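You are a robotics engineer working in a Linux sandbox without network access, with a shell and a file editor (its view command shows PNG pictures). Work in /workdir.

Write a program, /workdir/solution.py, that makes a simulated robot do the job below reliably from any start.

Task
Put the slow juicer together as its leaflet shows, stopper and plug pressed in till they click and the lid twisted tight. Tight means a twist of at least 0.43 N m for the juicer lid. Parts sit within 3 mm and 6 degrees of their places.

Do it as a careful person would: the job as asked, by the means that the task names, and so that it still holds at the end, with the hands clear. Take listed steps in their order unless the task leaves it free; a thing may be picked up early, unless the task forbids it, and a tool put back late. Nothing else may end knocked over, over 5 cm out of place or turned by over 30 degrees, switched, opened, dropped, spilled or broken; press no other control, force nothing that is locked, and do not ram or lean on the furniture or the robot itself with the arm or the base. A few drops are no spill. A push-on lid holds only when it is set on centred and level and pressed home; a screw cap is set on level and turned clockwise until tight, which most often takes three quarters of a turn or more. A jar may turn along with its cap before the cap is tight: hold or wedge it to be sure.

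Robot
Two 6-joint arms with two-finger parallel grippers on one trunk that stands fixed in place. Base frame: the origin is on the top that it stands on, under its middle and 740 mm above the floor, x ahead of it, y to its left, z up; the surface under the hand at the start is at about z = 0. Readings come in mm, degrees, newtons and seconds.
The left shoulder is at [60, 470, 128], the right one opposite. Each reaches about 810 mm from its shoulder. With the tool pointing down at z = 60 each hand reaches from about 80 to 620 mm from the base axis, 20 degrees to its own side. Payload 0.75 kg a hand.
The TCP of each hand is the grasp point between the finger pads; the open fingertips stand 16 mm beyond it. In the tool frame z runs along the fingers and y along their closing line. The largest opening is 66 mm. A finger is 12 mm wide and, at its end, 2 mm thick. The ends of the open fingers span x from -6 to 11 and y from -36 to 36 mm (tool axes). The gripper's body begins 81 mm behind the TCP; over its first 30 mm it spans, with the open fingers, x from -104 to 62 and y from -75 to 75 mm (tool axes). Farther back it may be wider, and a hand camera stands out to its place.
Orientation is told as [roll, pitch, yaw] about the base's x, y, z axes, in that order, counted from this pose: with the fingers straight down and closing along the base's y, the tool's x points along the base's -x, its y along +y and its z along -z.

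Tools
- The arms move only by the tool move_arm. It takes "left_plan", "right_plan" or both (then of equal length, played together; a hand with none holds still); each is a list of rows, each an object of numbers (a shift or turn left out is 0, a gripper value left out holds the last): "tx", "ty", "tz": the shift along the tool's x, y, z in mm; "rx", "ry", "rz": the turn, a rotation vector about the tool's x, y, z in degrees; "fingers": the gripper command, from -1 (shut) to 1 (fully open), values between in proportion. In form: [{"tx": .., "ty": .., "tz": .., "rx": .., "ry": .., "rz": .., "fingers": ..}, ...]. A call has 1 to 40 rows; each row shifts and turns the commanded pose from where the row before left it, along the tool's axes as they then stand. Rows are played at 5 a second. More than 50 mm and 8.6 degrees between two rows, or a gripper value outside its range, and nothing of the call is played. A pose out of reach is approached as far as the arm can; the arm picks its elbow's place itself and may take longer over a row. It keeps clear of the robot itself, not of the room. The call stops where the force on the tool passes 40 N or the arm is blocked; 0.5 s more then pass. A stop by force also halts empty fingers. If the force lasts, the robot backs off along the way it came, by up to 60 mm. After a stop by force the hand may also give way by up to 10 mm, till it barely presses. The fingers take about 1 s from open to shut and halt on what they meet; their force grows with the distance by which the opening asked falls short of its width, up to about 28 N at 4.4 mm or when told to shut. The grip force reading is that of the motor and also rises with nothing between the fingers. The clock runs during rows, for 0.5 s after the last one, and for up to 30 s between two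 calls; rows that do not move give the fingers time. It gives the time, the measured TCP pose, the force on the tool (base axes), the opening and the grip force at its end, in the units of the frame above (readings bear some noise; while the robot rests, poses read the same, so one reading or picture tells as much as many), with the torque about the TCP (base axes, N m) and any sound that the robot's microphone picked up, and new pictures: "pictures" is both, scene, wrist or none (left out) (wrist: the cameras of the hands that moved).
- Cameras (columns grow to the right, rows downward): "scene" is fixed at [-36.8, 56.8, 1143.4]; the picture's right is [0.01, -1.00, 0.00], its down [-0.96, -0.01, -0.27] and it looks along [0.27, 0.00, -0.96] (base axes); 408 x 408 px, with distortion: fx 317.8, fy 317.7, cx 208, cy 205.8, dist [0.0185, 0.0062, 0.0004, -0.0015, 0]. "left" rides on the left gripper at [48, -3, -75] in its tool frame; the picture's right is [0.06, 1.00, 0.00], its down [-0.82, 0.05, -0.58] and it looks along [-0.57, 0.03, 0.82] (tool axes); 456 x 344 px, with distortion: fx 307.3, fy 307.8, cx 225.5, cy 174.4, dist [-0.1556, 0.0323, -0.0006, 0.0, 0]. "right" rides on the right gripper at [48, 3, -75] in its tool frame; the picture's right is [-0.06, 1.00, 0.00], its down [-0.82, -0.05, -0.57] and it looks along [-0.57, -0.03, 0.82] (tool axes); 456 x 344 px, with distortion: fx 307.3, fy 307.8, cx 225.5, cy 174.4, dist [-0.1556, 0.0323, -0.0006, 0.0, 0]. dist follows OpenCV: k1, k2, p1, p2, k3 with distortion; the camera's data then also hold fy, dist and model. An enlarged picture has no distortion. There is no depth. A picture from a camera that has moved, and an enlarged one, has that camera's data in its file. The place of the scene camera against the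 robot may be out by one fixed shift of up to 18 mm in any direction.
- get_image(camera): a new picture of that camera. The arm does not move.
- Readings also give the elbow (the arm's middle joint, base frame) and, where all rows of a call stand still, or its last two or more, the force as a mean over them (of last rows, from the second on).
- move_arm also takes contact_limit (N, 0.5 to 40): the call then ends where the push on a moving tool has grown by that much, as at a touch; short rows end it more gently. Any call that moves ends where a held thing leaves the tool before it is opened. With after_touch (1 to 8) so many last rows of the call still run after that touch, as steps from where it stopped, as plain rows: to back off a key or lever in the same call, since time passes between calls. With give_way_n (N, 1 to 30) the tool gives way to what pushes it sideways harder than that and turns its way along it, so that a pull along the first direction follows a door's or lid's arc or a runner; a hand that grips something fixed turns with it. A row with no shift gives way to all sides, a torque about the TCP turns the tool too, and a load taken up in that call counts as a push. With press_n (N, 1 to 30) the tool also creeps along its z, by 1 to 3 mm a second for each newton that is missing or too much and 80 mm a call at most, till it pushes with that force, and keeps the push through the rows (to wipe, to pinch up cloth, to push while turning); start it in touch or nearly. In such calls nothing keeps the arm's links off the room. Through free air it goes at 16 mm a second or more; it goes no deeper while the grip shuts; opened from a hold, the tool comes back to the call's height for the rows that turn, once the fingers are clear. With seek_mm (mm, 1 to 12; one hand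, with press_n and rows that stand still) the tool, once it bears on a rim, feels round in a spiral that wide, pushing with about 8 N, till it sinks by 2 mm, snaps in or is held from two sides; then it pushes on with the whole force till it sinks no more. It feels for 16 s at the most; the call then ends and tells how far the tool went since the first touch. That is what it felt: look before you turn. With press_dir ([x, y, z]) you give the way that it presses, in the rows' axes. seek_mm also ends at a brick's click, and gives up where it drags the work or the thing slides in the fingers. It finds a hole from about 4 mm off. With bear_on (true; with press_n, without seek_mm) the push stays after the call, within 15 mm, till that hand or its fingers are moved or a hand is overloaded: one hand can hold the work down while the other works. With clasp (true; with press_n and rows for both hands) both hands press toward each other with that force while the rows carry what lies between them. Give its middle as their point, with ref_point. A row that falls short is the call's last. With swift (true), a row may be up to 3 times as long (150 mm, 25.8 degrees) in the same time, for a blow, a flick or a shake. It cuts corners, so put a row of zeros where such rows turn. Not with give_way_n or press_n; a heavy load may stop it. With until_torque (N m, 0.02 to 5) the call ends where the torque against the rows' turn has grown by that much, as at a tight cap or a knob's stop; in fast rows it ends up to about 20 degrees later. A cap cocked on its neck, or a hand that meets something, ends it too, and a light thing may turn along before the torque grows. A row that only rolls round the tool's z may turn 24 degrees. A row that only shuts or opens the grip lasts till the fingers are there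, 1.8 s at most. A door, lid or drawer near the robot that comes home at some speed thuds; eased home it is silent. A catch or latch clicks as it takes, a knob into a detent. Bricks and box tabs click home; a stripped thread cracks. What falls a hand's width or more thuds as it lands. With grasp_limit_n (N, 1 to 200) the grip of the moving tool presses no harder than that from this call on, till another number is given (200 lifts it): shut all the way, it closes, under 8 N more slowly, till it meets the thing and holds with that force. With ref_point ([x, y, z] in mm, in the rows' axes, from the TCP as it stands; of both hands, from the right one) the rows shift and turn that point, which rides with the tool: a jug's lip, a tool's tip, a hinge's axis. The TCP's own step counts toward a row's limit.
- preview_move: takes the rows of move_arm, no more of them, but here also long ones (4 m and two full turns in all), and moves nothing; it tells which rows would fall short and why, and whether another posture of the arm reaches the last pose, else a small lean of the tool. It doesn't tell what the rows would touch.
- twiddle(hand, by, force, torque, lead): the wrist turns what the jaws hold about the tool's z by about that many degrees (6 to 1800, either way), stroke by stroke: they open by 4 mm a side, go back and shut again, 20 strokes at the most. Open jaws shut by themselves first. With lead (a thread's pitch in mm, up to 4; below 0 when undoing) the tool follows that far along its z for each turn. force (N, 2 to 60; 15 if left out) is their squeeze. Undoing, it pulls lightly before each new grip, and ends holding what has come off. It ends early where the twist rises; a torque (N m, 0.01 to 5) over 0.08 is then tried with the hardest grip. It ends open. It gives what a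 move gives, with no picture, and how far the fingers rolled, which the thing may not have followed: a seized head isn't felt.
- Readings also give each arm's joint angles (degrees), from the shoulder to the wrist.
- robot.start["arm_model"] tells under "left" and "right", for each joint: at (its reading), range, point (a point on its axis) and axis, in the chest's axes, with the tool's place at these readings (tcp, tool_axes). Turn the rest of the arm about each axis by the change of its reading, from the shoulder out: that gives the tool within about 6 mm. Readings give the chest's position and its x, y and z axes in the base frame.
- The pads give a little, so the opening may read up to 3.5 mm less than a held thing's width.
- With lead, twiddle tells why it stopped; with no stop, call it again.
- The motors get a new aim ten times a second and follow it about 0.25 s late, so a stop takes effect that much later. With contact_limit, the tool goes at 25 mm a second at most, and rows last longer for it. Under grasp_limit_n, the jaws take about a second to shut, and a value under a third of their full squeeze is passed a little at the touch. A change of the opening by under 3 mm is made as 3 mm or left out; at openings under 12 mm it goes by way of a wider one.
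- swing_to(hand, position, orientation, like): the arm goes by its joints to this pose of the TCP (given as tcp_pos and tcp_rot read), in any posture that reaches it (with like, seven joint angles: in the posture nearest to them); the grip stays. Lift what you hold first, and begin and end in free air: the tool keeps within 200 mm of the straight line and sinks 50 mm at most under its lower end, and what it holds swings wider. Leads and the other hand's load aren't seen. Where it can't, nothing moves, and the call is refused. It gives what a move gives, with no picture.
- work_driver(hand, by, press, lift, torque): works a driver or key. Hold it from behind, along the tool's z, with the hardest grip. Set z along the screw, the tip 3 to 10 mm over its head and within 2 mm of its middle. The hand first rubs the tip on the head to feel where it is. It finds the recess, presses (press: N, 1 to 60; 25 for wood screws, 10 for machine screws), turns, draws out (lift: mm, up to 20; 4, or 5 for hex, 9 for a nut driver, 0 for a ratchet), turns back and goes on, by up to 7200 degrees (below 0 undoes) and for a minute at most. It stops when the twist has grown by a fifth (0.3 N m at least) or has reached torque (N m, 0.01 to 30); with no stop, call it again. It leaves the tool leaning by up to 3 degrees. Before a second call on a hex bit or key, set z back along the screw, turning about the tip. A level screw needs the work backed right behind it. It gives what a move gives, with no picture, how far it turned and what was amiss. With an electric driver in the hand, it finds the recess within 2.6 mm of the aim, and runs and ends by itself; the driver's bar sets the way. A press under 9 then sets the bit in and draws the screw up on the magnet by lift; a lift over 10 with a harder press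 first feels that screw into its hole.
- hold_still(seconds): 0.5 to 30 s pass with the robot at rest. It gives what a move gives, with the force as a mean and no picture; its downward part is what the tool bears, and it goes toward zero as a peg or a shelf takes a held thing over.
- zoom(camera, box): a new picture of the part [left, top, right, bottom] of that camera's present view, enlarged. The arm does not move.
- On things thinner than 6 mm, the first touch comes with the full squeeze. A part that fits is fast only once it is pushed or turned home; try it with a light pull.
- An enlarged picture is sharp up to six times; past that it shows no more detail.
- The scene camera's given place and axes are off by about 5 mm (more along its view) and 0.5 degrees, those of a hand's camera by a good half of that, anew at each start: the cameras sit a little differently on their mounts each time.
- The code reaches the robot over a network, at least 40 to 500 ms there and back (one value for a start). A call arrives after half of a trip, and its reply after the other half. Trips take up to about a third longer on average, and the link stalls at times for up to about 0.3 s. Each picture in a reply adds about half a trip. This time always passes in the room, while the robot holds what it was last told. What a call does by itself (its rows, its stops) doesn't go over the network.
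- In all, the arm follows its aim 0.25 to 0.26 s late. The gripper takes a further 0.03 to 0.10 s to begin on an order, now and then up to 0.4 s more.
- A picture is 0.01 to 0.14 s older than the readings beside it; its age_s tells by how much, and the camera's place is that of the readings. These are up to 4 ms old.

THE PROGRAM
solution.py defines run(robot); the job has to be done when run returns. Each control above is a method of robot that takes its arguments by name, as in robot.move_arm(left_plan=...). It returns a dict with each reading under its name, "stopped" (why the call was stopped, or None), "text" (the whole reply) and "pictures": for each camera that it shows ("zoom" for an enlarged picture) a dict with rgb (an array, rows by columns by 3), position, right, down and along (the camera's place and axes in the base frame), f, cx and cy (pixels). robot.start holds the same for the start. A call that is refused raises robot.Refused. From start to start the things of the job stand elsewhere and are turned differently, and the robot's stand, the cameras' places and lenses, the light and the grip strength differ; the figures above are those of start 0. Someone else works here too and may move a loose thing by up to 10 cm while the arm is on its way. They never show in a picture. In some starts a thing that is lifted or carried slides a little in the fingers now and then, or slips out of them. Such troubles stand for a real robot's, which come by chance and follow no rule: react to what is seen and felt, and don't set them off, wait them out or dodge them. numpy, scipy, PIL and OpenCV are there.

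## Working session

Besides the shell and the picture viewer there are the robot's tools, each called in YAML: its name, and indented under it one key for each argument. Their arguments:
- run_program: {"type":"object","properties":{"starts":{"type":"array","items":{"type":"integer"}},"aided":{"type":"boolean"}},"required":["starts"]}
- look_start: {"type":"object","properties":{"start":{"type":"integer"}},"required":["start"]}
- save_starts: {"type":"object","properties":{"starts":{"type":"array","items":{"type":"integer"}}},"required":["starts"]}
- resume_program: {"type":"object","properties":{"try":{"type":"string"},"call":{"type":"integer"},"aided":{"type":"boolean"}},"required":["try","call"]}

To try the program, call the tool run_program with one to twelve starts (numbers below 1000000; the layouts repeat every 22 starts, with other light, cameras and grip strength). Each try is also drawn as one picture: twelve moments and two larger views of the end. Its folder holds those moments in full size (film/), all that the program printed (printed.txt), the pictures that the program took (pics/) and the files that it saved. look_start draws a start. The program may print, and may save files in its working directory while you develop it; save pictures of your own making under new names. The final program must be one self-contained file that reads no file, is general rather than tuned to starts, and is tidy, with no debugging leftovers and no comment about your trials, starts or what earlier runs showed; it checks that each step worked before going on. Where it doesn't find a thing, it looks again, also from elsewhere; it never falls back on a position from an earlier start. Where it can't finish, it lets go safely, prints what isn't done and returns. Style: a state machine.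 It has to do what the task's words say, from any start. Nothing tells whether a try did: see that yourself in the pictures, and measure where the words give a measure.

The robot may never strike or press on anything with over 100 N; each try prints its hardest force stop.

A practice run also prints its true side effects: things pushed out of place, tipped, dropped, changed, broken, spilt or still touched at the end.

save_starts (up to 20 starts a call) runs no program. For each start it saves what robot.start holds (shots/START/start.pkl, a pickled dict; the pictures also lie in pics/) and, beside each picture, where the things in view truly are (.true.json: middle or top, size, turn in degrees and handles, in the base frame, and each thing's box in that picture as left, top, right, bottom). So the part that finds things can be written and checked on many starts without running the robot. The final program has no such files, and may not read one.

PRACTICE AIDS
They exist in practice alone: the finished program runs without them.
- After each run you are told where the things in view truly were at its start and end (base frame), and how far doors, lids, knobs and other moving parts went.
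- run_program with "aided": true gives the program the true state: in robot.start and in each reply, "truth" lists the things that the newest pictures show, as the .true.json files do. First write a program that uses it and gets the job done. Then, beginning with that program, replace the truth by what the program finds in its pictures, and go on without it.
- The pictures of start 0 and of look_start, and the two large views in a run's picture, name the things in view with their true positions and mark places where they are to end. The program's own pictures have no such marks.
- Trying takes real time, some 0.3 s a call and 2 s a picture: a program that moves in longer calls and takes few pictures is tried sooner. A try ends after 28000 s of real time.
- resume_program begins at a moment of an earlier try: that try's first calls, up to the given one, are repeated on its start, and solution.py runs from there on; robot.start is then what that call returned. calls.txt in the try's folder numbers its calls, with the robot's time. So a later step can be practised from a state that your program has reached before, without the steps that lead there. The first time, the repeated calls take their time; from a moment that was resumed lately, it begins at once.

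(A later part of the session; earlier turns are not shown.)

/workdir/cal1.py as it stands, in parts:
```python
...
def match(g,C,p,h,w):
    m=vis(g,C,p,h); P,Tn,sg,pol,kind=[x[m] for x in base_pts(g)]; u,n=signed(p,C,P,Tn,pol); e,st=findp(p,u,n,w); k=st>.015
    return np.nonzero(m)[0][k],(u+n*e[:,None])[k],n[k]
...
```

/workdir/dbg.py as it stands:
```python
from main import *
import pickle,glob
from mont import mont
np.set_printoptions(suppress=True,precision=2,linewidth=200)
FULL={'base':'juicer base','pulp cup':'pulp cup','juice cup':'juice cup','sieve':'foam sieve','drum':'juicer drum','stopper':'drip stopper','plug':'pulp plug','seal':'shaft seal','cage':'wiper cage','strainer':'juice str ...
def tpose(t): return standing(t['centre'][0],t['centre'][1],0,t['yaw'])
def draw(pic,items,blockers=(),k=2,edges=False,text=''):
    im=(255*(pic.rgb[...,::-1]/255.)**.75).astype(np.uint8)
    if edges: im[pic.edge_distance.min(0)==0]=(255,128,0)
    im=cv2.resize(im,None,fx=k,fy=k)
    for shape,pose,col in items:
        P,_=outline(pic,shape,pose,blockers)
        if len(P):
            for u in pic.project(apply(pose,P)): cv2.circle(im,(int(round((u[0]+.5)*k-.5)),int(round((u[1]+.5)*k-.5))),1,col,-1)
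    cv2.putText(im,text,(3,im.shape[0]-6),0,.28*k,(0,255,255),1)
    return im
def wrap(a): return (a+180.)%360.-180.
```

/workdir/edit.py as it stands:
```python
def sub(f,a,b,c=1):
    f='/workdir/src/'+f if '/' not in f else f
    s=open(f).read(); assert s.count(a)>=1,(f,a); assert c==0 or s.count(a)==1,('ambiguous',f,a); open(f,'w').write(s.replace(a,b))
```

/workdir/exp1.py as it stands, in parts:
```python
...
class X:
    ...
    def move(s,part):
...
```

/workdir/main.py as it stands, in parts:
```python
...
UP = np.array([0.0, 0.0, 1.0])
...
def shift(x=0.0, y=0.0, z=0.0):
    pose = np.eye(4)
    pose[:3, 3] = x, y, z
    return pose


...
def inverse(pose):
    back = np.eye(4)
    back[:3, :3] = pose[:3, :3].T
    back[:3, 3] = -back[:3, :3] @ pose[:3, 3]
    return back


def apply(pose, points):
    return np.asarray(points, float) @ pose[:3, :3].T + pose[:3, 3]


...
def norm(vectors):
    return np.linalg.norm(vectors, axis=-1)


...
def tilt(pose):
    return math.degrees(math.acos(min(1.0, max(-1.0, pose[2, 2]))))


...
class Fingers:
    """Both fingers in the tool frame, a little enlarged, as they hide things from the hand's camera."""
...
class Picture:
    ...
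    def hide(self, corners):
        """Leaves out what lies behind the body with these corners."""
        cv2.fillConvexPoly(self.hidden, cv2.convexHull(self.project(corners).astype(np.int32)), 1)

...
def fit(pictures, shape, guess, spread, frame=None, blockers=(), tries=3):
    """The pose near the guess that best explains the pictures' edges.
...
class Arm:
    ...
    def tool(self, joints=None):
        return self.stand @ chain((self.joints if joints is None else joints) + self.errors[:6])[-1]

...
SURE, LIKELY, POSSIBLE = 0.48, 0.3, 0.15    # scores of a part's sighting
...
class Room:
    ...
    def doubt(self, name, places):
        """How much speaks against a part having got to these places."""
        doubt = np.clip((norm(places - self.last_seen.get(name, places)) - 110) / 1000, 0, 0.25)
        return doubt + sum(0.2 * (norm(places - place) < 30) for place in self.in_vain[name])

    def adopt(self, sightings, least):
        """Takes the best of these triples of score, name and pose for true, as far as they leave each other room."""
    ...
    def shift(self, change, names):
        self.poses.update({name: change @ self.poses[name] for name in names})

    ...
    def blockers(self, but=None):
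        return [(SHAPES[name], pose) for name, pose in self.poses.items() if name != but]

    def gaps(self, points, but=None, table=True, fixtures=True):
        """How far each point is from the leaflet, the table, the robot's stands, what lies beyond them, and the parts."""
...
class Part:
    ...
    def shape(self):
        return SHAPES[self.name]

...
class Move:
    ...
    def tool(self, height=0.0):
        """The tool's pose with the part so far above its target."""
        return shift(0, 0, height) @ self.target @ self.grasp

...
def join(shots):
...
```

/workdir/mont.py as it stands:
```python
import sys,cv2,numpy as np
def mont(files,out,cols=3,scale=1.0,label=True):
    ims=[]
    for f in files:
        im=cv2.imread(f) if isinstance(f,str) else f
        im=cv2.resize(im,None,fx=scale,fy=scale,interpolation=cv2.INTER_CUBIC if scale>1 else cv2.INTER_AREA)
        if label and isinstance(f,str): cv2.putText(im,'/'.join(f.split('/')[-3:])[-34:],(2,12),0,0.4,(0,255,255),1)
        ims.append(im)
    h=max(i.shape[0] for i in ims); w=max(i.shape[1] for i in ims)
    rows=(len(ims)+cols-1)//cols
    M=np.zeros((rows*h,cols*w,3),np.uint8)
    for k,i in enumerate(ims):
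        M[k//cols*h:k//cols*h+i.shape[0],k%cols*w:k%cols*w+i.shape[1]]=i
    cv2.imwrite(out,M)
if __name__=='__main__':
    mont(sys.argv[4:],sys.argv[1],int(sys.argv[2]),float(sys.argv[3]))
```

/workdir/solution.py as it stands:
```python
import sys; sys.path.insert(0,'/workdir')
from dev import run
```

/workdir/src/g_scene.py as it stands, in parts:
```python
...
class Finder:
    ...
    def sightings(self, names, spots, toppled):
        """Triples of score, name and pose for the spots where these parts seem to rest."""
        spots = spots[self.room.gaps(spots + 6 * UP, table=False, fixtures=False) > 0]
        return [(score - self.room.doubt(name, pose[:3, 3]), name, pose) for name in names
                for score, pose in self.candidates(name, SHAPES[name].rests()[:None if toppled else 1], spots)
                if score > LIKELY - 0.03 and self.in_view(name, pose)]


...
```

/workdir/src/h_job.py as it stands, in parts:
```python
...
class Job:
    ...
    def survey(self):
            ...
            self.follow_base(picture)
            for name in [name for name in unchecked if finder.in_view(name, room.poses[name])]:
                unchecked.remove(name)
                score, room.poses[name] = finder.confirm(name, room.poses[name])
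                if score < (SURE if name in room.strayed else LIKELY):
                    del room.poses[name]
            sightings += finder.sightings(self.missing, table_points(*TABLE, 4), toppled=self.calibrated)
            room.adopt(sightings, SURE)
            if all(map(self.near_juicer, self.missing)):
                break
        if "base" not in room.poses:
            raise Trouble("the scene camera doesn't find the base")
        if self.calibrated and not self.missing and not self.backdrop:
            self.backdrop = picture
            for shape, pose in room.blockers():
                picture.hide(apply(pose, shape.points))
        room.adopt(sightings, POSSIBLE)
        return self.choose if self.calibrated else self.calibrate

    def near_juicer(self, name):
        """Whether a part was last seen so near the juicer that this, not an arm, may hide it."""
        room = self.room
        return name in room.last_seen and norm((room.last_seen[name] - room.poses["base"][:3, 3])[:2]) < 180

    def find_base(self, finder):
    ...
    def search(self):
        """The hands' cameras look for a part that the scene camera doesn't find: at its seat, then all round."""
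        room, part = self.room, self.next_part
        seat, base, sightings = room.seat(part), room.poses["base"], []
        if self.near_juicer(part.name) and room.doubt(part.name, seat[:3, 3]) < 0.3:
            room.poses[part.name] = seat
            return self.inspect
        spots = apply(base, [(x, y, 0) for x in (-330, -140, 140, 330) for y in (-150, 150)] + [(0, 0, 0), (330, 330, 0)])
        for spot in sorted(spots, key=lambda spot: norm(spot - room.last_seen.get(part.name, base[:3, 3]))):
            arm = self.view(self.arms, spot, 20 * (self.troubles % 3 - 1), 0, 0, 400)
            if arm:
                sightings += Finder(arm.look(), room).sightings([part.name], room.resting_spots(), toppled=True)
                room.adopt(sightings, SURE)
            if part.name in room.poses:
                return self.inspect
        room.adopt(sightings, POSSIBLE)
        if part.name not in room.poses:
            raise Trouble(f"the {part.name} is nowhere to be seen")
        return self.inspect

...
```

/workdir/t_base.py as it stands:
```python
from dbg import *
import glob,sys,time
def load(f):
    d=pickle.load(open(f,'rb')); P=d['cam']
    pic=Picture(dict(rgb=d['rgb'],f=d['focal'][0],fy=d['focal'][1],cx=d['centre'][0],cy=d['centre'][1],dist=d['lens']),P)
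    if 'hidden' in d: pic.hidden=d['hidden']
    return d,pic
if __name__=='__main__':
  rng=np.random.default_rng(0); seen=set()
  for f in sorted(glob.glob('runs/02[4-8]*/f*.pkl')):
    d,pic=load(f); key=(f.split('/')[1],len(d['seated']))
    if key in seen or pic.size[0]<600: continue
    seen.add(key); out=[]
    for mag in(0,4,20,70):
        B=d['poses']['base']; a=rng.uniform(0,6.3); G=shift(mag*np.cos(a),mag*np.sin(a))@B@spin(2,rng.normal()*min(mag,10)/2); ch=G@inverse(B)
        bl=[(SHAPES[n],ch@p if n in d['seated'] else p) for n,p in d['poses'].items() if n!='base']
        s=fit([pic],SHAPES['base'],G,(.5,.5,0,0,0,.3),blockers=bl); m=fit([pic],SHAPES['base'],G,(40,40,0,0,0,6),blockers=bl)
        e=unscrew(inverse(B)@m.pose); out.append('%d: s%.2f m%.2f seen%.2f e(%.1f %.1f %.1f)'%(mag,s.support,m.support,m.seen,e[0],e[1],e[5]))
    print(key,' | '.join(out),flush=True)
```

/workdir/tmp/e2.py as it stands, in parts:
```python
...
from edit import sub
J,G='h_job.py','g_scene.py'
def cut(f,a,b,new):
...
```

```bash
cd /workdir && python mont.py tmp/m1.jpg 3 0.7 runs/048_start118/d042_seal_look.jpg runs/048_start118/d043_seal_hold.jpg runs/048_start118/d044_seal_hold.jpg; python brief.py runs/048_start69 runs/048_start112 | grep -v "^== \(pulp\|juice\|drum\|cage\|hopper\)" | sed 's/sight True[^>=]*//g' | cut -c1-700
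```

```text
##### runs/048_start69
 > survey call 0 sight False 38s pulp cup:0.66/0.00 juice cup:0.67/0.34 sieve:0.82/0.36 drum:0.78/0.00 stopper:0.52/0.00 plug:0.52/0.00 seal:0.63/0.00 cage:0.58/0.00 strainer:0.54/0.00 auger:0.49/0.00 lid:0.71/0.00 hopper:0.86/0.00 pusher:0.43/0.00 sight False 0s pusher:0.44/0.00 sight False 0s pusher:0.43/0.00 adopt 0.15 missing [] pusher at [184.9 -13.6] z-0.0 tilt 0 T[187.0 -2.0] z0 tilt 0 yaw 159 > calibrate call 25 off [5.1 -5.7] yaw 0.2 [0.1 0.2 0.2 -1.7 -1.5 -1.4 -2.3 -1.8 0.2 0.2 -0.0 0.0 0.7 1.9 -0.1 -0.4 0.1 0.1] [-0.2 0.1 0.2 0.7 0.3 4.0 8.3 -6.1 -0.1 -0.0 -0.1 -0.1 -1.5 -2.3 0.2 -0.2 0.0 0.2] > survey call 70 
== sieve right lean 10 cost 0.7   call 148 t 395 l l g h h D(0.2 -0.0 1.5 t0.4) l
== stopper left lean 10 cost 0.6   call 223 t 546 l l g h h s0.89 MOVED[253](sieve [-7, 3, 4] t12) d p10:11.8 p14:11.6 l > click call 263 G(0.1 -0.3 2.9) p10:24.0 p14:24.0 [276] snap p18:22.9 l
== plug right lean 10 cost 0.5   call 281 t 656 l l g h h s0.84 d p10:11.5 [312] snap p14:10.7 l
== sieve left lean 0 cost 0.3  TOUCHUP call 317 t 736 L(0.78 e[1, -1, 9] t6.8/12) L(0.93 e[0, 0, 10] t11.1/12) g MOVED[329](sieve [-1, 0, 2] t13) H(0.89 1.5 -0.5 -2.1 0.3 6.1 0.3 e[-1, 0, 13] t14) d l
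== seal right lean 0 cost 1.3   call 349 t 804 l l g h h D(0.4 -0.1 5.1 t0.7) L(0.89 e[1, -1, 3] t1.3/2) > push_seal call 380 G(0.4 -0.3 19.5) p12:29.0 p16:27.9 MOVED[399](seal [0, 0, -9] t3) p20:19.8 MOVED[400](seal [0, 0, -11] t3) p23:9.4 p24:9.4 L(0.81 e[0, 0, 1] t5.3/3) TROUBLE verify the seal is 1.2 mm beside and 0.8 mm above its place, tilted by 5 degrees > push_seal call 406 g p24:9.4 l
== strainer right lean 0 cost 1.9   call 467 t 1047 l l g h h d l
== auger right lean 10 cost 0.3   call 506 t 1121 L(0.70 e[-1, 0, -2] t0.5/0) L(0.62 e[-2, 0, -2] t0.1/0) g h [520] stopped in row 6 (right hand): the held thing left the tool; the commanded pose is now the measured one TROUBLE carry the right arm stopped in row 6 (right hand): the held thing left the tool; the commanded pose is now the measured one > recover call 520 > survey call 523 > inspect call 545 inspect auger 3 0.66 ('[415.4 -409.8] z-1.2', 1) T[417.0 -410.0] z0 tilt 0 yaw 176 7s
== auger right lean 10 cost 0.2   call 551 t 1222 L(0.75 e[-1, 0, -3] t0.8/0) l g h h D(1.1 -0.3 12.3 t0.4) b b b b b b d l
== lid right lean 20 cost 1.0   call 601 t 1322 L(0.57 e[1, 2, 1] t0.1/0) L(0.53 e[1, 2, 1] t0.1/0) g [615] stopped in row 7 (right hand): the held thing left the tool; the commanded pose is now the measured one TROUBLE grasp the right arm stopped in row 7 (right hand): the held thing left the tool; the commanded pose is now the measured one > recover call 615 > survey call 618 > inspect call 641 inspect lid 3 0.69 ('[139.3 122.0] z0.2', 0) T[139.0 123.0] z0 tilt 0 yaw -98 14s
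== lid right lean 20 cost 1.0   call 648 t 1432 L(0.56 e[2, 1, 1] t0.1/0) L(0.55 e[2, 0, 1] t0.1/0) g H(0.54 0.3 0.1 -0.0 0.1 -0.2 -0.0 e[2, 1, 2] t1) H(0.57 0.0 -0.0 -0.1 0.0 0.0 -0.0 e[1, 0, 2] t1) D(-0.2 -0.2 1.5 t0.5) L(0.50 e[1, 0, 0] t0.1/0) > tighten call 686 g r-0.05 r0.44 r0.49 r0.53 r0.59 r0.65 r0.72 r0.4 r-0.02 L(0.58 e[1, 0, 0] t0.3/0)
== pusher right lean 20 cost 1.4   call 786 t 1726 l l g h h d l
== sieve left lean 0 cost 0.3  TOUCHUP call 834 t 1837 l
END t 1863 calls 839 |base T[320 -70] z0 |pulp cup T[321 -202] z12 |juice cup T[320 64] z12 |sieve T[320 63] z68 |drum T[320 -71] z105 |stopper T[322 7] z119 |plug T[318 -150] z119 |seal T[320 -69] z110 |cage T[319 -69] z110 |strainer T[319 -69] z110 |auger T[320 -70] z119 |lid T[320 -71] z145 |hopper T[320 -71] z225 |pusher T[319 -71] z194 |
##### runs/048_start112
 > survey call 0 sight False 42s pulp cup:0.52/0.00 juice cup:0.60/0.31 sieve:0.75/0.30 drum:0.73/0.00 stopper:0.52/0.00 plug:0.55/0.00 seal:0.64/0.00 cage:0.49/0.00 strainer:0.41/0.00 auger:0.50/0.28 lid:0.67/0.00 hopper:0.69/0.00 pusher:0.48/0.00 sight False 1s strainer:0.40/0.00 sight False 0s strainer:0.40/0.00 adopt 0.15 missing [] strainer at [634.2 -400.3] z0.0 tilt 0 T[636.0 -415.0] z0 tilt 0 yaw 118 > calibrate call 25 > survey call 25 
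== sieve right lean 20 cost 1.4   call 105 t 175 l l g h h d MOVED[134](sieve [2, 0, -8] t0) l
== stopper right lean 20 cost 6.6   call 176 t 299 l l G(-0.2 -0.9 -2.3) h h s0.85 D(0.1 0.7 5.6 t2.0) p10:15.9 p14:16.1 MOVED[209](stopper [0, -1, -6] t0) l > click call 212 G(0.3 1.1 2.6) p10:24.5 [225] snap p14:23.4 l
== plug right lean 10 cost 0.4   call 230 t 400 l l g h h s0.86 [258] snap d l
== sieve left lean 0 cost 0.2  TOUCHUP call 262 t 457 l
== seal left lean 40 cost 13.9   call 265 t 473 L(0.85 e[0, 0, 4] t0.3/0) l g h h D(0.4 0.3 2.1 t0.3) L(0.84 e[1, 1, 2] t4.9/5) > push_seal call 298 MOVED[320](seal [0, 0, -5] t2) MOVED[324](seal [0, 0, -6] t2) g p24:9.4 L(0.81 e[0, 0, 1] t3.4/1)
== strainer right lean 10 cost 2.1   call 374 t 678 l l g h h d l
== auger right lean 10 cost 0.3   call 421 t 761 l l g h h D(0.3 0.1 12.0 t1.1) b b b b b b D(-0.2 -3.5 -2.2 t0.9) l
== lid left lean 30 cost 4.3   call 466 t 832 L(0.61 e[0, 0, 0] t0.1/0) L(0.60 e[-1, 0, 0] t0.1/0) g H(0.32 1.4 1.5 -1.9 -1.5 -0.8 -3.5 e[-2, 0, 27] t0) > put_aside call 484 [485] stopped in row 1 (left hand): the held thing left the tool; the commanded pose is now the measured one TROUBLE put_aside the left arm stopped in row 1 (left hand): the held thing left the tool; the commanded pose is now the measured one > recover call 485 > survey call 488 > inspect call 496 inspect lid 3 0.68 ('[343.2 217.2] z0.7', 0) T[345.0 218.0] z0 tilt 0 yaw 167 12s
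== lid left lean 30 cost 4.3   call 503 t 919 L(0.61 e[-1, 0, 0] t0.1/0) L(0.58 e[-2, 0, 1] t0.1/0) g H(0.56 -0.0 0.2 -0.1 0.1 -0.3 0.1 e[-1, 1, 1] t1) H(0.48 0.0 -0.0 0.0 -0.0 0.0 0.0 e[0, 0, 2] t1) d L(0.58 e[0, -1, 0] t0.1/0) > tighten call 534 g r-0.03 r0.21 r0.32 r0.39 r0.48 r0.53 r0.63 r0.63 r0.64 r0.8 r0.35 r-0.01 L(0.59 e[0, 0, 0] t0.1/0)
== pusher right lean 30 cost 2.7   call 608 t 1112 l l g h h d l
== sieve left lean 0 cost 0.2  TOUCHUP call 657 t 1195 l
END t 1221 calls 662 |base T[370 -70] z0 |pulp cup T[370 -202] z12 |juice cup T[370 62] z12 |sieve T[371 62] z68 |drum T[370 -70] z105 |stopper T[372 8] z119 |plug T[368 -149] z119 |seal T[370 -70] z110 tilt 2 |cage T[370 -69] z110 |strainer T[370 -69] z110 |auger T[370 -70] z119 |lid T[370 -70] z145 |hopper T[370 -70] z225 |pusher T[370 -71] z194 |
```

View /workdir/tmp/m1.jpg

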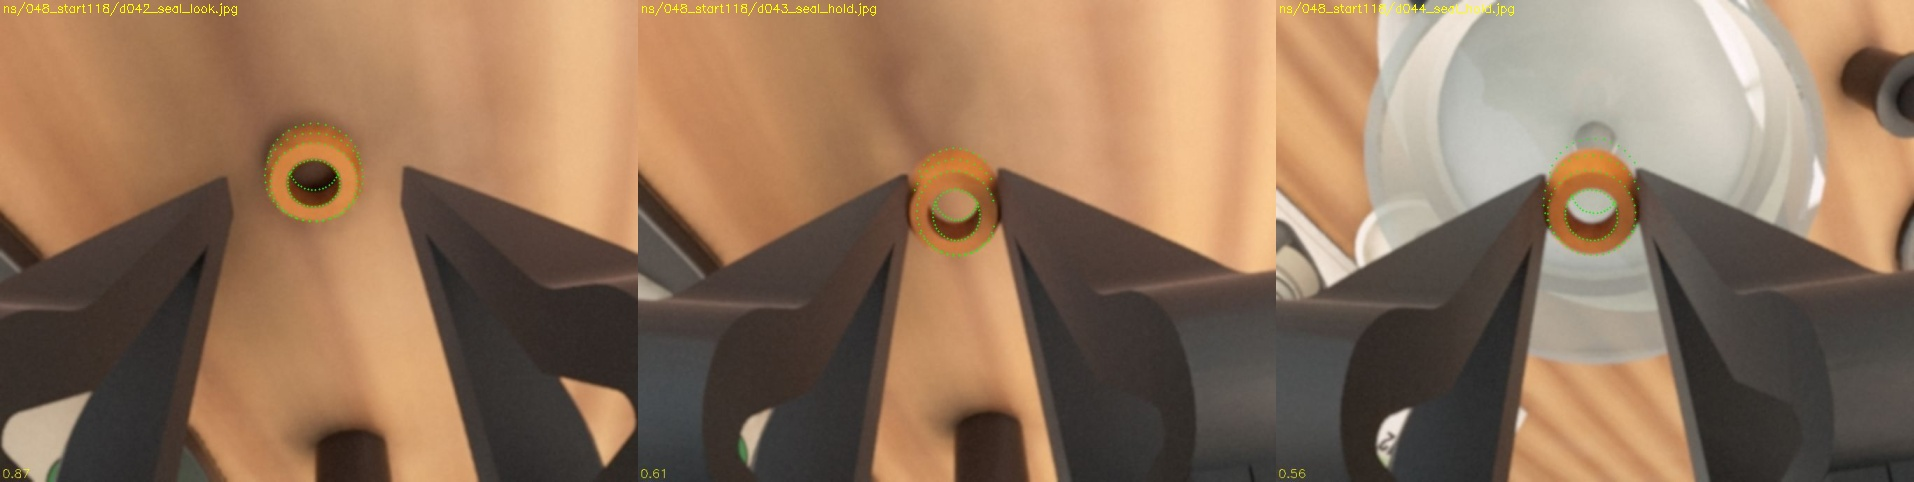

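```bash
cd /workdir && cat > tmp/t_hold.py <<'E'
import sys; sys.path.insert(0,'/workdir')
from t_base import *
PN={p.name:p for p in PARTS}
n=0
for f in sorted(glob.glob('runs/039*/p*.pkl')+glob.glob('runs/04[238]*/p*.pkl')):
    d=pickle.load(open(f,'rb'))
    if d['kind']!='hold': continue
    d,pic=load(f); op,tool=d['fingers']; pic.blockers=[(Fingers(op),tool)]; part=PN[d['name']]; G=d['grasp']; n+=1
    enough = 0.42 if part.shape.clear else 0.55; out=[]
    for spread in ((1, 1, 2, 2.5, 2.5, 3.5), (5, 2, 6, 7, 12, 8), (5, 2, 6, 7, 30, 8)):
        squashes = [tool @ np.diag([1, share, 1, 1]) @ inverse(G) for share in part.squashes]
        found, guess = max(((fit([pic], part.shape, guess, spread, tool @ shift(0, 0, 12)), guess) for guess in squashes), key=lambda pair: pair[0].merit)
        g=G @ inverse(tool) @ guess @ np.linalg.inv(found.pose) @ tool; P=tool@inverse(g); t=d['truth'].get(part.name)
        e=np.r_[apply(d['C']@P,(0,0,part.shape.height/2))-t['centre'],tilt(P)-t['tilt']] if t else np.zeros(4)
        out.append('s%.2f m%.2f e%s'%(found.support,found.merit,np.round(e).astype(int)))
        if len(out)==1 and found.support>enough+.03: out=None; break
    if out: print(f[5:],part.name,' | '.join(out),flush=True)
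print(n)
E
timeout 570 python tmp/t_hold.py
```

```text
039_start44/p057.pkl sieve s0.47 m0.41 e[-1 -1 -1 -1] | s0.57 m0.49 e[-6 -3 16 -3] | s0.60 m0.49 e[-6 -2 16 -1]
039_start44/p110.pkl pusher s0.57 m0.45 e[ 0  0 -1  0] | s0.58 m0.49 e[ 0  0 -1  0] | s0.57 m0.49 e[ 0  0 -1  0]
048_start112/p067.pkl lid s0.31 m0.29 e[-2  0 26  0] | s0.31 m0.29 e[ 0  0 30  3] | s0.32 m0.30 e[-2  0 26  0]
048_start118/p044.pkl seal s0.53 m0.46 e[-1  0  2 -1] | s0.55 m0.47 e[-4 -4 10  9] | s0.56 m0.47 e[-4 -4  9  9]
490
```

```bash
cd /workdir && cat > tmp/e1.py <<'E'
import sys; sys.path.insert(0,'/workdir')
from edit import sub
sub('h_job.py','''        enough = 0.42 if part.shape.clear else 0.55
        for spread in ((1, 1, 2, 2.5, 2.5, 3.5), (5, 2, 6, 7, 12, 8), (5, 2, 6, 7, 30, 8)):
            squashes = [tool @ np.diag([1, share, 1, 1]) @ inverse(move.grasp) for share in part.squashes]
            found, guess = max(((fit([picture], part.shape, guess, spread, tool @ shift(0, 0, 12)), guess)
                                for guess in squashes), key=lambda pair: pair[0].merit)
            if found.support > enough or arm.empty:
                break
        if found.support >= (enough if arm.empty else enough - 0.1):
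''','''        enough, found = 0.42 if part.shape.clear else 0.55, None
        squashes = [tool @ np.diag([1, share, 1, 1]) @ inverse(move.grasp) for share in part.squashes]
        for spread in ((1, 1, 2, 2.5, 2.5, 3.5), (5, 2, 6, 7, 12, 8), (5, 2, 6, 7, 30, 8)):
            best = max(((fit([picture], part.shape, guess, spread, tool @ shift(0, 0, 12)), guess)
                        for guess in squashes), key=lambda pair: pair[0].merit)
            if not found or best[0].support > found.support + 0.15:
                found, guess = best
            if found.support > enough or arm.empty:
                break
        if found.support >= (enough if arm.empty else enough - 0.12):
''')
sub('h_job.py','''        if self.calibrated and not self.missing and not self.backdrop:
            self.backdrop = picture
            for shape, pose in room.blockers():
                picture.hide(apply(pose, shape.points))
        room.adopt(sightings, POSSIBLE)
''','''        room.adopt([seen for seen in sightings if not self.maybe_seated(seen[1])], POSSIBLE)
        if self.calibrated and not self.backdrop:
            self.backdrop = picture
            for shape, pose in room.blockers():
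                picture.hide(apply(pose, shape.points))
''')
sub('h_job.py','''            if all(map(self.near_juicer, self.missing)):
''','''            if all(map(self.maybe_seated, self.missing)):
''')
sub('h_job.py','''    def near_juicer(self, name):
        """Whether a part was last seen so near the juicer that this, not an arm, may hide it."""
        room = self.room
        return name in room.last_seen and norm((room.last_seen[name] - room.poses["base"][:3, 3])[:2]) < 180
''','''    def maybe_seated(self, name):
        """Whether the part that is due was last seen over its seat, and hasn't been looked for there in vain."""
        room, part = self.room, self.next_part
        if name != part.name or name not in room.last_seen:
            return False
        seat, last = room.seat(part)[:3, 3], room.last_seen[name]
        return norm((last - seat)[:2]) < 70 and last[2] > seat[2] - 5 and room.doubt(name, seat) < 0.1 + 0.2 * (self.troubles > 4)
''')
sub('h_job.py','''        if self.near_juicer(part.name) and room.doubt(part.name, seat[:3, 3]) < 0.3:
''','''        if self.maybe_seated(part.name):
''')
sub('g_scene.py','''        spots = spots[self.room.gaps(spots + 6 * UP, table=False, fixtures=False) > 0]
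''','''        within_reach = np.hypot(spots[:, 0] - 60, np.abs(spots[:, 1]) - 470) < 700
        spots = spots[within_reach & (self.room.gaps(spots + 6 * UP, table=False, fixtures=False) > 0)]
''')
E
python tmp/e1.py && ./build.sh && python lint.py; cat exp13.py; cat tmp/b13.py; sed -n 1,226p src/b_shapes.py
```

```text
unused local arc in __init__
unused local x in __init__
unused local random in route
unused globals set()
unused attrs {'remedy'}
long [1538]
# full job with one made-up slip per listed part (practice only)
from dev import *
def run(robot,names=None,seed=0,**opt):
    import dev; dev.T0=time.time()
    spy=Spy(robot); job=spy.job=Dev(spy); job.C=np.eye(4); job.until=None; job.__dict__.update(opt); install(job,spy)
    rng=np.random.default_rng(int(abs(spy.start['pictures']['scene']['position'][1]))+seed); todo=set(names or [p.name for p in PARTS])
    for arm in job.arms:
        def play(rows,arm=arm,f=arm.play,**o):
            m=job.move
            if m and m.holding and m.arm is arm and m.part.name in todo and sys._getframe(2).f_code.co_name=='travel' and len(rows)>6:
                todo.discard(m.part.name); k=int(rng.integers(1,min(36,max(3,int(len(rows)*.7))))); rows=[dict(r) for r in rows[:k+3]]
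                rows[k]['fingers']=min(66,arm.opening+14)/33-1; f(rows); arm.grip(0); t=spy.truth.get(m.part.name)
                say('#### SLIP',m.part.name,'row',k,'hand',r1(arm.tool()[:3,3])); arm.lose_track(); raise Trouble('made-up slip')
            return f(rows,**o)
        arm.play=play
    def give_up():
        p=job.next_part; say('#### GAVE UP',p.name); job.troubles=0; job.room.seated.add(p.name); job.room.poses.setdefault(p.name,shift(3000))
        if job.move.holding: job.move.arm.synchronise(); job.move.arm.grip(66); job.move.holding=False
        return job.survey if p.name not in('drum','juice cup','lid') else None
    job.give_up=give_up
    try: job.run()
    finally:
        spy.get_image(camera='scene'); say('END t %.0f real %.0f calls %d'%(spy.t,time.time()-dev.T0,spy.n))
        for n in FULL: say('  ',n,tr(spy,n))
import sys,re
for d in sys.argv[1:]:
    print('##',d); out=''; end=False
    for l in open(d+'/log.txt'):
        l=l.strip().replace('.0 ',' ').replace('.0]',']')
        if end: out+=' |'+re.sub(r' tilt 0| yaw \S+','',l); continue
        if l.startswith('END'): end=True; out+='\n'+l; continue
        m=re.match(r'#### SLIP (.*) row \d+ hand \[.* (\d+)[.\d]*\]',l)
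        if m: out+='\n%s h%s:'%(m[1],m[2]); continue
        if l.startswith('####'): out+=' '+l[5:]; continue
        m=re.match(r'inspect (.*?) (\d) ([\d.]+) (?:\(\'\[(.*?)\] z\S+ (\d+)\)|False) T\[(.*?)\] z(\S+) tilt (\d+)',l)
        if m:
            e=round(sum((float(a)-float(b))**2 for a,b in zip((m[4] or '0 0').split(),m[6].split()))**.5)
            out+=' i%s(%s %s z%s t%s/%s%s)'%(m[2],m[3],m[6],m[7],m[8],m[5],' e%d'%e if e>3 else ''); continue
        m=re.match(r'== (.*?) (right|left) lean (\d+) cost ([\d.]+) RELAY',l)
        if m: out+=' R%s%s'%(m[2][0],m[3]); continue
        if l.startswith('TROUBLE') and 'made-up' not in l: out+=' !'+re.sub(r'; the commanded.*|TROUBLE |the |stopped in row.*hand\)|\(the readings.*','',l)[:60]; continue
        if l.startswith('> search'): out+=' S'
        if l.startswith('PRINT'): out+=' '+l[6:70]
    print(out)
# ---------------------------------------------------------------- shapes

def circle(radius, z, x=0.0, angles=None):
    """Points and tangents of a level circle."""
    if angles is None:
        angles = np.linspace(0, 360, int(np.clip(radius * 3.2, 40, 110)), endpoint=False)
    c, s = np.cos(np.radians(angles)), np.sin(np.radians(angles))
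    return np.c_[x + radius * c, radius * s, z + 0 * c], np.c_[-s, c, 0 * c]


def line(first, last):
    """Points and tangents of a straight edge."""
    first, last = np.array(first, float), np.array(last, float)
    count = max(3, int(norm(last - first) / 3))
    points = first + np.linspace(0.1, 0.9, count)[:, None] * (last - first)
    return points, np.tile(unit(last - first), (count, 1))


class Shape:
    """A turned part: its sections in (radius, height) and the edges that show in a picture."""

    GRID = 0.25

    def __init__(self, sections, rims, curves=(), clear=False, ribs=()):
        self.corners = np.array([*itertools.chain(*sections), *ribs], np.float32)
        self.radius, self.height = self.corners.max(axis=0).tolist()
        self.bound = math.hypot(self.radius, self.height / 2)
        self.clear, self.keyed = clear, bool(curves)
        body = np.zeros((int(self.height / self.GRID) + 5, int(self.radius / self.GRID) + 5), np.uint8)
        for section in sections:
            cv2.fillPoly(body, [np.round(np.array(section) / self.GRID + [0, 2]).astype(np.int32)], 1)
        self.body = cv2.erode(body, np.ones((3, 3))) > 0
        self.distance = cv2.distanceTransform(1 - np.pad(body, (0, 160)), cv2.DIST_L2, 5) * self.GRID
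        edges = [circle(*rim) for rim in rims] + list(curves)
        self.points, self.tangents = (np.concatenate(column) for column in zip(*edges))
        self.skin = self.spread_over_faces(sections)
        self.sides = [(a, b) for section in sections for a, b in zip(section, section[1:]) if b[1] - a[1] > 8]

    def edges(self, eye):
        """Points and tangents of the rims, and of the outline that the sides have for an eye in the part's frame."""
        edges, towards = [(self.points, self.tangents)], math.atan2(eye[1], eye[0])
        for (r0, z0), (r1, z1) in self.sides:
            cosine = (r0 + (r1 - r0) * (eye[2] - z0) / (z1 - z0)) / (math.hypot(*eye[:2]) + 1e-6)
            for angle in towards + np.arccos([cosine] * 2) * (1, -1) if abs(cosine) < 0.9 else ():
                c, s = math.cos(angle), math.sin(angle)
                edges.append(line((r0 * c, r0 * s, z0), (r1 * c, r1 * s, z1)))
        return (np.concatenate(column) for column in zip(*edges))

    def rests(self):
        """The poses in which the part can stay on a table: upright first, then on its side or upside down."""
        rows, columns = np.nonzero(self.body)
        middle = np.array([0, np.average(rows - 2, weights=columns) * self.GRID])
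        hull = cv2.convexHull(np.r_[self.corners, self.corners * np.float32((-1, 1))])[:, 0].astype(float)
        poses = [np.eye(4)]
        for first, last in zip(hull, np.roll(hull, -1, 0)):
            along = unit(last - first)
            outward = np.array([along[1], -along[0]])
            if (not self.keyed and outward[0] >= 0 and outward[1] > -0.99 and norm(last - first) > 6
                    and (middle - first) @ along > -2 and (last - middle) @ along > -2):
                poses.append(shift(0, 0, outward @ first) @ spin(1, 90 + bearing(outward)))
        return poses

    @staticmethod
    def spread_over_faces(sections, count=160):
        """Points spread evenly over the surface, where its colour is read."""
        spots = np.concatenate([np.linspace(a, b, 2 + int(2 * math.dist(a, b)))[1:-1]
                                for section in sections
                                for a, b in zip(section, section[1:] + section[:1])])
        area = np.cumsum(spots[:, 0])
        radius, z = spots[np.searchsorted(area, (np.arange(count) + 0.5) / count * area[-1])].T
        angle = 2.39996 * np.arange(count)
        return np.c_[radius * np.cos(angle), radius * np.sin(angle), z]

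    def look_up(self, table, points):
        rows, columns = table.shape
        row = np.clip(points[..., 2] / self.GRID + 2.5, 0, rows - 1).astype(int)
        radius = np.hypot(points[..., 0], points[..., 1])
        return table[row, np.minimum(radius / self.GRID + 0.5, columns - 1).astype(int)]

    def blocks(self, points):
        """Which of these points, in the part's frame, stop a line of sight."""
        return self.look_up(self.body, points) & (not self.clear)

    def gap(self, points, hollow=False):
        """How far these points are from the part's envelope or, where they may enter it, from its walls."""
        gap = cylinder_gap(points, self.radius, 0, self.height)
        return np.maximum(gap, self.look_up(self.distance, points)) if hollow else gap


def cylinder_gap(points, radius, bottom, top):
    side = np.hypot(points[..., 0], points[..., 1]) - radius
    end = np.maximum(points[..., 2] - top, bottom - points[..., 2])
    return np.hypot(np.maximum(side, 0), np.maximum(end, 0)) + np.minimum(np.maximum(side, end), 0)


def box_gap(points, low, high):
    out = np.maximum(np.array(low, float) - points, points - np.array(high, float))
    return norm(np.maximum(out, 0)) + np.minimum(out.max(axis=-1), 0)


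class Base(Shape):
    """The motor base. Its x axis points to the pulp side."""

    TRAY, DECK, ARCS, SHAFT, RING_X = 12.0, 105.0, 113.7, 138.0, 132.0
    OVAL = np.array([86.5, 66.7])

    def __init__(self):
        arc = np.r_[np.arange(21, 165, 3.0), np.arange(198, 340, 3.0)]
        curves = [circle(r, z, 0, arc) for r in (58.7, 64) for z in (self.DECK - 0.3, self.ARCS)]
        for x in (-self.RING_X, self.RING_X):
            curves += [circle(r, z, x, np.arange(0, 360, 5.0)) for r, z in ((39.1, 16.2), (36.5, 16.2), (36.5, 12.4))]
        points, tangents = circle(1, self.TRAY, 0, np.arange(0, 360, 4.0))
        curves.append((points * [*self.OVAL, 1], unit(tangents * [*self.OVAL, 1])))
        super().__init__([[(58.7, 104), (64, 104), (64, self.ARCS), (58.7, self.ARCS)]], (), curves)
        self.skin = np.concatenate([circle(r, self.DECK + 0.5, 0, np.arange(0, 360, 30.0))[0] for r in (25, 45)])
        self.radius, self.height, self.bound, self.sides = 180.0, self.SHAFT, 195.0, []

    def blocks(self, points):
        z = points[..., 2]
        motor = (norm(points[..., :2] / (self.OVAL - 0.3)) < 1) & (z < self.DECK - 0.8) & (z > self.TRAY)
        radius = np.hypot(np.abs(points[..., 0]) - self.RING_X, points[..., 1])
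        rings = (np.abs(radius - 37.8) < 1.1) & (z < 16) & (z > self.TRAY)
        shaft = (norm(points[..., :2]) < 6) & (z < self.SHAFT) & (z > self.TRAY)
        return motor | rings | shaft | (self.look_up(self.body, points) & (np.abs(points[..., 1]) > 15))

    def gap(self, points, hollow=False):
        core = points.copy()
        core[..., 0] -= np.clip(core[..., 0], -20, 20)
        return np.minimum.reduce([cylinder_gap(core, 67, 0, self.DECK - 3),
                                  np.maximum(cylinder_gap(points, 64, 0, self.ARCS), 58 - norm(points[..., :2])),
                                  cylinder_gap(points, 7, 0, self.SHAFT),
                                  box_gap(points, (-180, -72, 0), (180, 72, 14))])


class Drum(Shape):
    """The clear drum with its two black spouts. Its x axis points to the pulp side."""

    JUICE_X, PULP_X, SOCKET, FLOOR = -78.0, 80.0, 22.5, 5.0

    def __init__(self, rims):
        curves = [circle(r, self.SOCKET, x) for x, radii in ((self.JUICE_X, (7.6, 11.3)), (self.PULP_X, (11.3, 15.0)))
                  for r in radii]
        self.spouts = (((-118, -11.5, 0), (-58, 11.5, 14)), ((58, -17.2, 0), (118, 17.2, 14)))
        for side, half in ((-1, 11.5), (1, 17.2)):
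            for z in (1.5, 12.5):
                curves += [line((side * 92, y, z), (side * 116, y, z)) for y in (-half, half)]
                curves.append(line((side * 118, 2 - half, z), (side * 118, half - 2, z)))
        super().__init__([[(7.5, 0), (58, 0), (58, 50), (54.2, 50), (54.2, 5), (7.5, 5)]], rims, curves, clear=True)
        self.bound = 122.0
        if not rims:
            self.skin = np.array([(side * x, y, 14.2) for side in (-1, 1) for x in range(66, 116, 6) for y in (-7, 0, 7)])

    def blocks(self, points):
        return np.minimum(*(box_gap(points, *spout) for spout in self.spouts)) < -0.6

    def gap(self, points, hollow=False):
        wall = super().gap(points)
        if hollow:
            wall = np.maximum(wall, 54.2 - norm(points[..., :2]))
        return np.minimum.reduce([wall] + [box_gap(points, *spout) for spout in self.spouts])


def bung(head, stem):
    return Shape([[(0, 0), (stem, 0), (stem, 9), (head, 9), (head, 20), (head - 2, 22), (0, 22)]],
                 [(head - 2, 22), (head, 20), (head, 9), (stem, 0)])


CUP = Shape([[(0, 0), (33, 0), (36, 70), (32.9, 70), (30.3, 3), (0, 3)]],
            [(36, 70), (32.9, 70), (33, 0), (30.3, 3)])
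SHAPES = {
    "base": Base(),
    "pulp cup": CUP,
    "juice cup": CUP,
    "sieve": Shape([[(0, 0), (24.8, 0), (31.4, 14), (37, 14), (37, 24), (30.25, 24), (27.25, 21),
                     (27.25, 13.5), (23, 4), (0, 4)]],
                   [(37, 24), (37, 14), (27.25, 21), (27.25, 13.5), (23, 4), (24.8, 0)]),
    "drum": Drum([(58, 50), (54.2, 50), (58, 0), (54.2, 5), (7.5, 5)]),
    "spouts": Drum([]),
    "stopper": bung(10, 6.8),
    "plug": bung(14, 10.8),
    "seal": Shape([[(6.3, 0), (12, 0), (12, 6.5), (10.5, 9), (6.3, 9)]],
                  [(10.5, 9), (6.3, 9), (12, 6.5), (12, 0), (6.3, 0)]),
    "cage": Shape([[(43, 0), (52.5, 0), (52.5, 8), (43, 8)], [(43, 45.5), (47.5, 45.5), (47.5, 55), (43, 55)]],
                  [(47.5, 55), (43, 55), (47.5, 45.5), (43, 45.5), (52.5, 8), (43, 8), (52.5, 0), (43, 0)]),
    "strainer": Shape([[(12.6, 0), (28.8, 0), (28.8, 5), (27.6, 5), (38.5, 55), (41.5, 55), (41.5, 65), (37, 65),
                        (37, 55), (26, 5), (12.6, 5)]],
                      [(41.5, 65), (37, 65), (41.5, 55), (37, 55), (28.8, 0), (12.6, 5)]),
    "auger": Shape([[(0, 0), (19, 0), (24, 46), (6.75, 56), (6.75, 69), (0, 69)]],
                   [(6.75, 68), (6.75, 56), (24, 46), (19, 0), (6, 0)], ribs=[(29.7, 46)]),
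    "lid": Shape([[(58.7, 0), (63.5, 0), (63.5, 10), (62.5, 10), (62.5, 36), (21.7, 36), (21.7, 91.5), (18, 91.5),
                   (18, 31.5), (54, 31.5), (54, 10), (58.7, 10)]],
                 [(62.6, 36), (62.6, 10), (63.4, 0), (21.7, 91.2), (18, 91.2), (21.7, 36), (18, 36)], clear=True),
    "hopper": Shape([[(22.5, 0), (26, 0), (26, 12), (48, 24), (48, 35), (43.5, 35), (43.5, 25), (17.7, 15),
                      (17.7, 12), (22.5, 12)]],
                    [(48, 35), (43.5, 35), (48, 24), (43.5, 25), (17.7, 15)]),
    "pusher": Shape([[(0, 0), (16.8, 0), (16.8, 46), (22, 46), (22, 50), (12, 50), (12.3, 77), (10, 80), (0, 80)]],
                    [(10, 80), (12.3, 77), (22, 50), (12, 50), (16.8, 0)]),
}
# Logarithms of red over green, of blue over green, and of the lightness over the table's.
COLOURS = {
    "base": (0.04, -0.04, 0.70), "pulp cup": (0.04, -0.02, -0.44), "juice cup": (-0.44, -0.89, -0.49),
    "sieve": (0.03, -0.04, 0.39), "drum": (0.08, -0.09, 0.02), "stopper": (1.15, -0.12, -0.37),
    "plug": (0.21, -1.18, 0.09), "seal": (0.62, -0.78, -0.26), "cage": (-0.76, -0.09, -0.20),
    "strainer": (0.08, -0.07, -1.02), "auger": (0.48, -0.42, -0.47), "lid": (0.01, -0.06, 0.11),
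    "hopper": (0.06, -0.07, 0.56), "pusher": (0.24, -0.11, -0.76), "leaflet": (0.08, -0.08, 0.35),
    "spouts": (0.01, 0.05, -0.75),
}


class Fingers:
    """Both fingers in the tool frame, a little enlarged, as they hide things from the hand's camera."""

    height, bound = 0.0, 95.0

    def __init__(self, opening):
        self.half = opening / 2

    def blocks(self, points):
        depth = 16 - points[..., 2]
        out = np.abs(points[..., 1]) - self.half
        thick = np.interp(depth, (0, 16, 31, 43, 56), (1.5, 8, 17, 22, 26))
        wide = np.interp(depth, (0, 45, 58), (6, 20, 28))
        return ((depth > -2) & (depth < 75) & (out > 0.1 * depth - 2.5) & (out < thick + 3)
                & (np.abs(points[..., 0] - 2.5) < wide + 2))
```

```bash
cd /workdir && cat > tmp/slides.py <<'E'
import glob,re,os
for d in sorted(glob.glob('runs/03[0-9]*')+glob.glob('runs/04*')):
    if not os.path.exists(d+'/log.txt'): continue
    s=open(d+'/solution.py').read()
    if 'exp13' in s or 'exp11' in s or 'exp14' in s: continue
    L=open(d+'/log.txt').read().split('\n'); part=''; out=[]
    for i,l in enumerate(L):
        if l.startswith('=='): part=re.match(r'== (.*?) (left|right)',l)[1]; k=0
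        m=re.match(r'\s+hold sup ([\d.]+) seen [\d.]+ k ([\d.]+) n (\d+) \[(.*?)\]',l)
        if m:
            k+=1; v=[float(x) for x in m[4].split()]
            if part not in('sieve',) and (max(abs(v[0]),abs(v[2]))>2.2 or abs(v[4])>3.5): out.append('%s#%d[%s]'%(part,k,m[4]))
        if 'TROUBLE' in l and 'left the tool' in l and part!='seal': out.append('OUT '+part)
    if len(L)>100: print(d[5:],*out)
E
python tmp/slides.py | cut -c1-330
```

```text
030_start0 plug#1[0.6 -0.5 -2.3 0.1 0.3 -1.1] OUT cage
030_start1 lid#2[1.2 -0.0 3.4 0.1 0.9 -0.1]
030_start2
030_start3 hopper#1[0.6 0.1 4.3 -1.5 0.2 5.9] OUT hopper
031_start2
031_start3
032_start10 OUT hopper
032_start11
032_start5 plug#2[0.4 -0.0 2.3 -0.0 0.3 -0.1] hopper#2[0.1 0.1 3.7 -0.6 3.9 0.2]
032_start7
032_start9 OUT auger
035_start22 seal#1[7.7 -0.6 11.6 -0.9 9.3 3.3]
035_start23
035_start7 drum#2[1.5 0.0 5.3 -0.9 -0.6 0.4]
035_start9
036_start11
036_start9
039_start27
039_start28 auger#2[0.8 -0.4 -2.8 -1.3 -1.6 -0.5] OUT lid
039_start29
039_start30
039_start31
039_start32
039_start33 drum#3[0.7 -0.2 3.2 -0.1 -0.7 -0.0]
039_start44 drum#1[0.0 -1.0 3.8 1.4 -0.5 -1.3] drum#1[0.3 0.9 3.5 -0.8 -1.3 -2.7] seal#1[-0.3 0.1 -0.4 0.5 -3.6 -1.0] pusher#1[-2.2 -0.1 3.9 0.2 -1.5 -0.2]
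041_start27 seal#4[8.7 1.8 -13.5 -3.1 6.6 2.8] seal#5[3.5 -0.7 -0.7 3.7 8.7 -0.9] seal#1[1.8 0.1 3.0 0.1 -3.6 0.4] seal#1[1.7 0.2 3.1 -0.5 -3.8 0.5] seal#1[0.6 0.1 1.7 -0.0 -3.6 0.2] seal#1[2.5 0.8 4.3 -0.2 -3.8 0.9]
041_start33 seal#1[8.2 -0.1 -13.0 3.4 12.3 -2.7]
041_start7 seal#1[9.9 0.0 -14.4 -0.6 8.4 -0.5] seal#1[2.2 -0.4 -4.1 -3.7 -19.7 2.5] seal#2[-1.0 -0.3 0.8 1.5 -3.8 1.2] seal#1[7.7 0.1 -11.3 -0.7 11.7 0.1] seal#1[2.3 -0.8 2.2 0.1 0.4 -0.6]
043_start45
043_start46 seal#2[0.3 0.3 0.9 -0.4 3.8 0.1] cage#2[0.1 0.1 5.5 -1.1 0.6 0.7]
043_start47
043_start48 drum#2[1.8 0.1 5.2 -0.4 -0.8 0.7] hopper#2[0.3 -0.1 4.2 1.6 -0.4 -1.5]
043_start49
043_start50
048_start112 cage#2[0.1 0.0 6.1 -1.0 0.0 0.7] OUT lid
048_start114 seal#1[1.2 0.4 -2.9 0.0 -3.1 -0.7]
048_start118 seal#2[5.9 0.0 -7.9 -4.0 9.3 5.0]
048_start47 OUT sieve
048_start69 OUT auger auger#1[-2.0 -0.6 1.1 1.6 3.7 -0.7] OUT lid
048_start97
```

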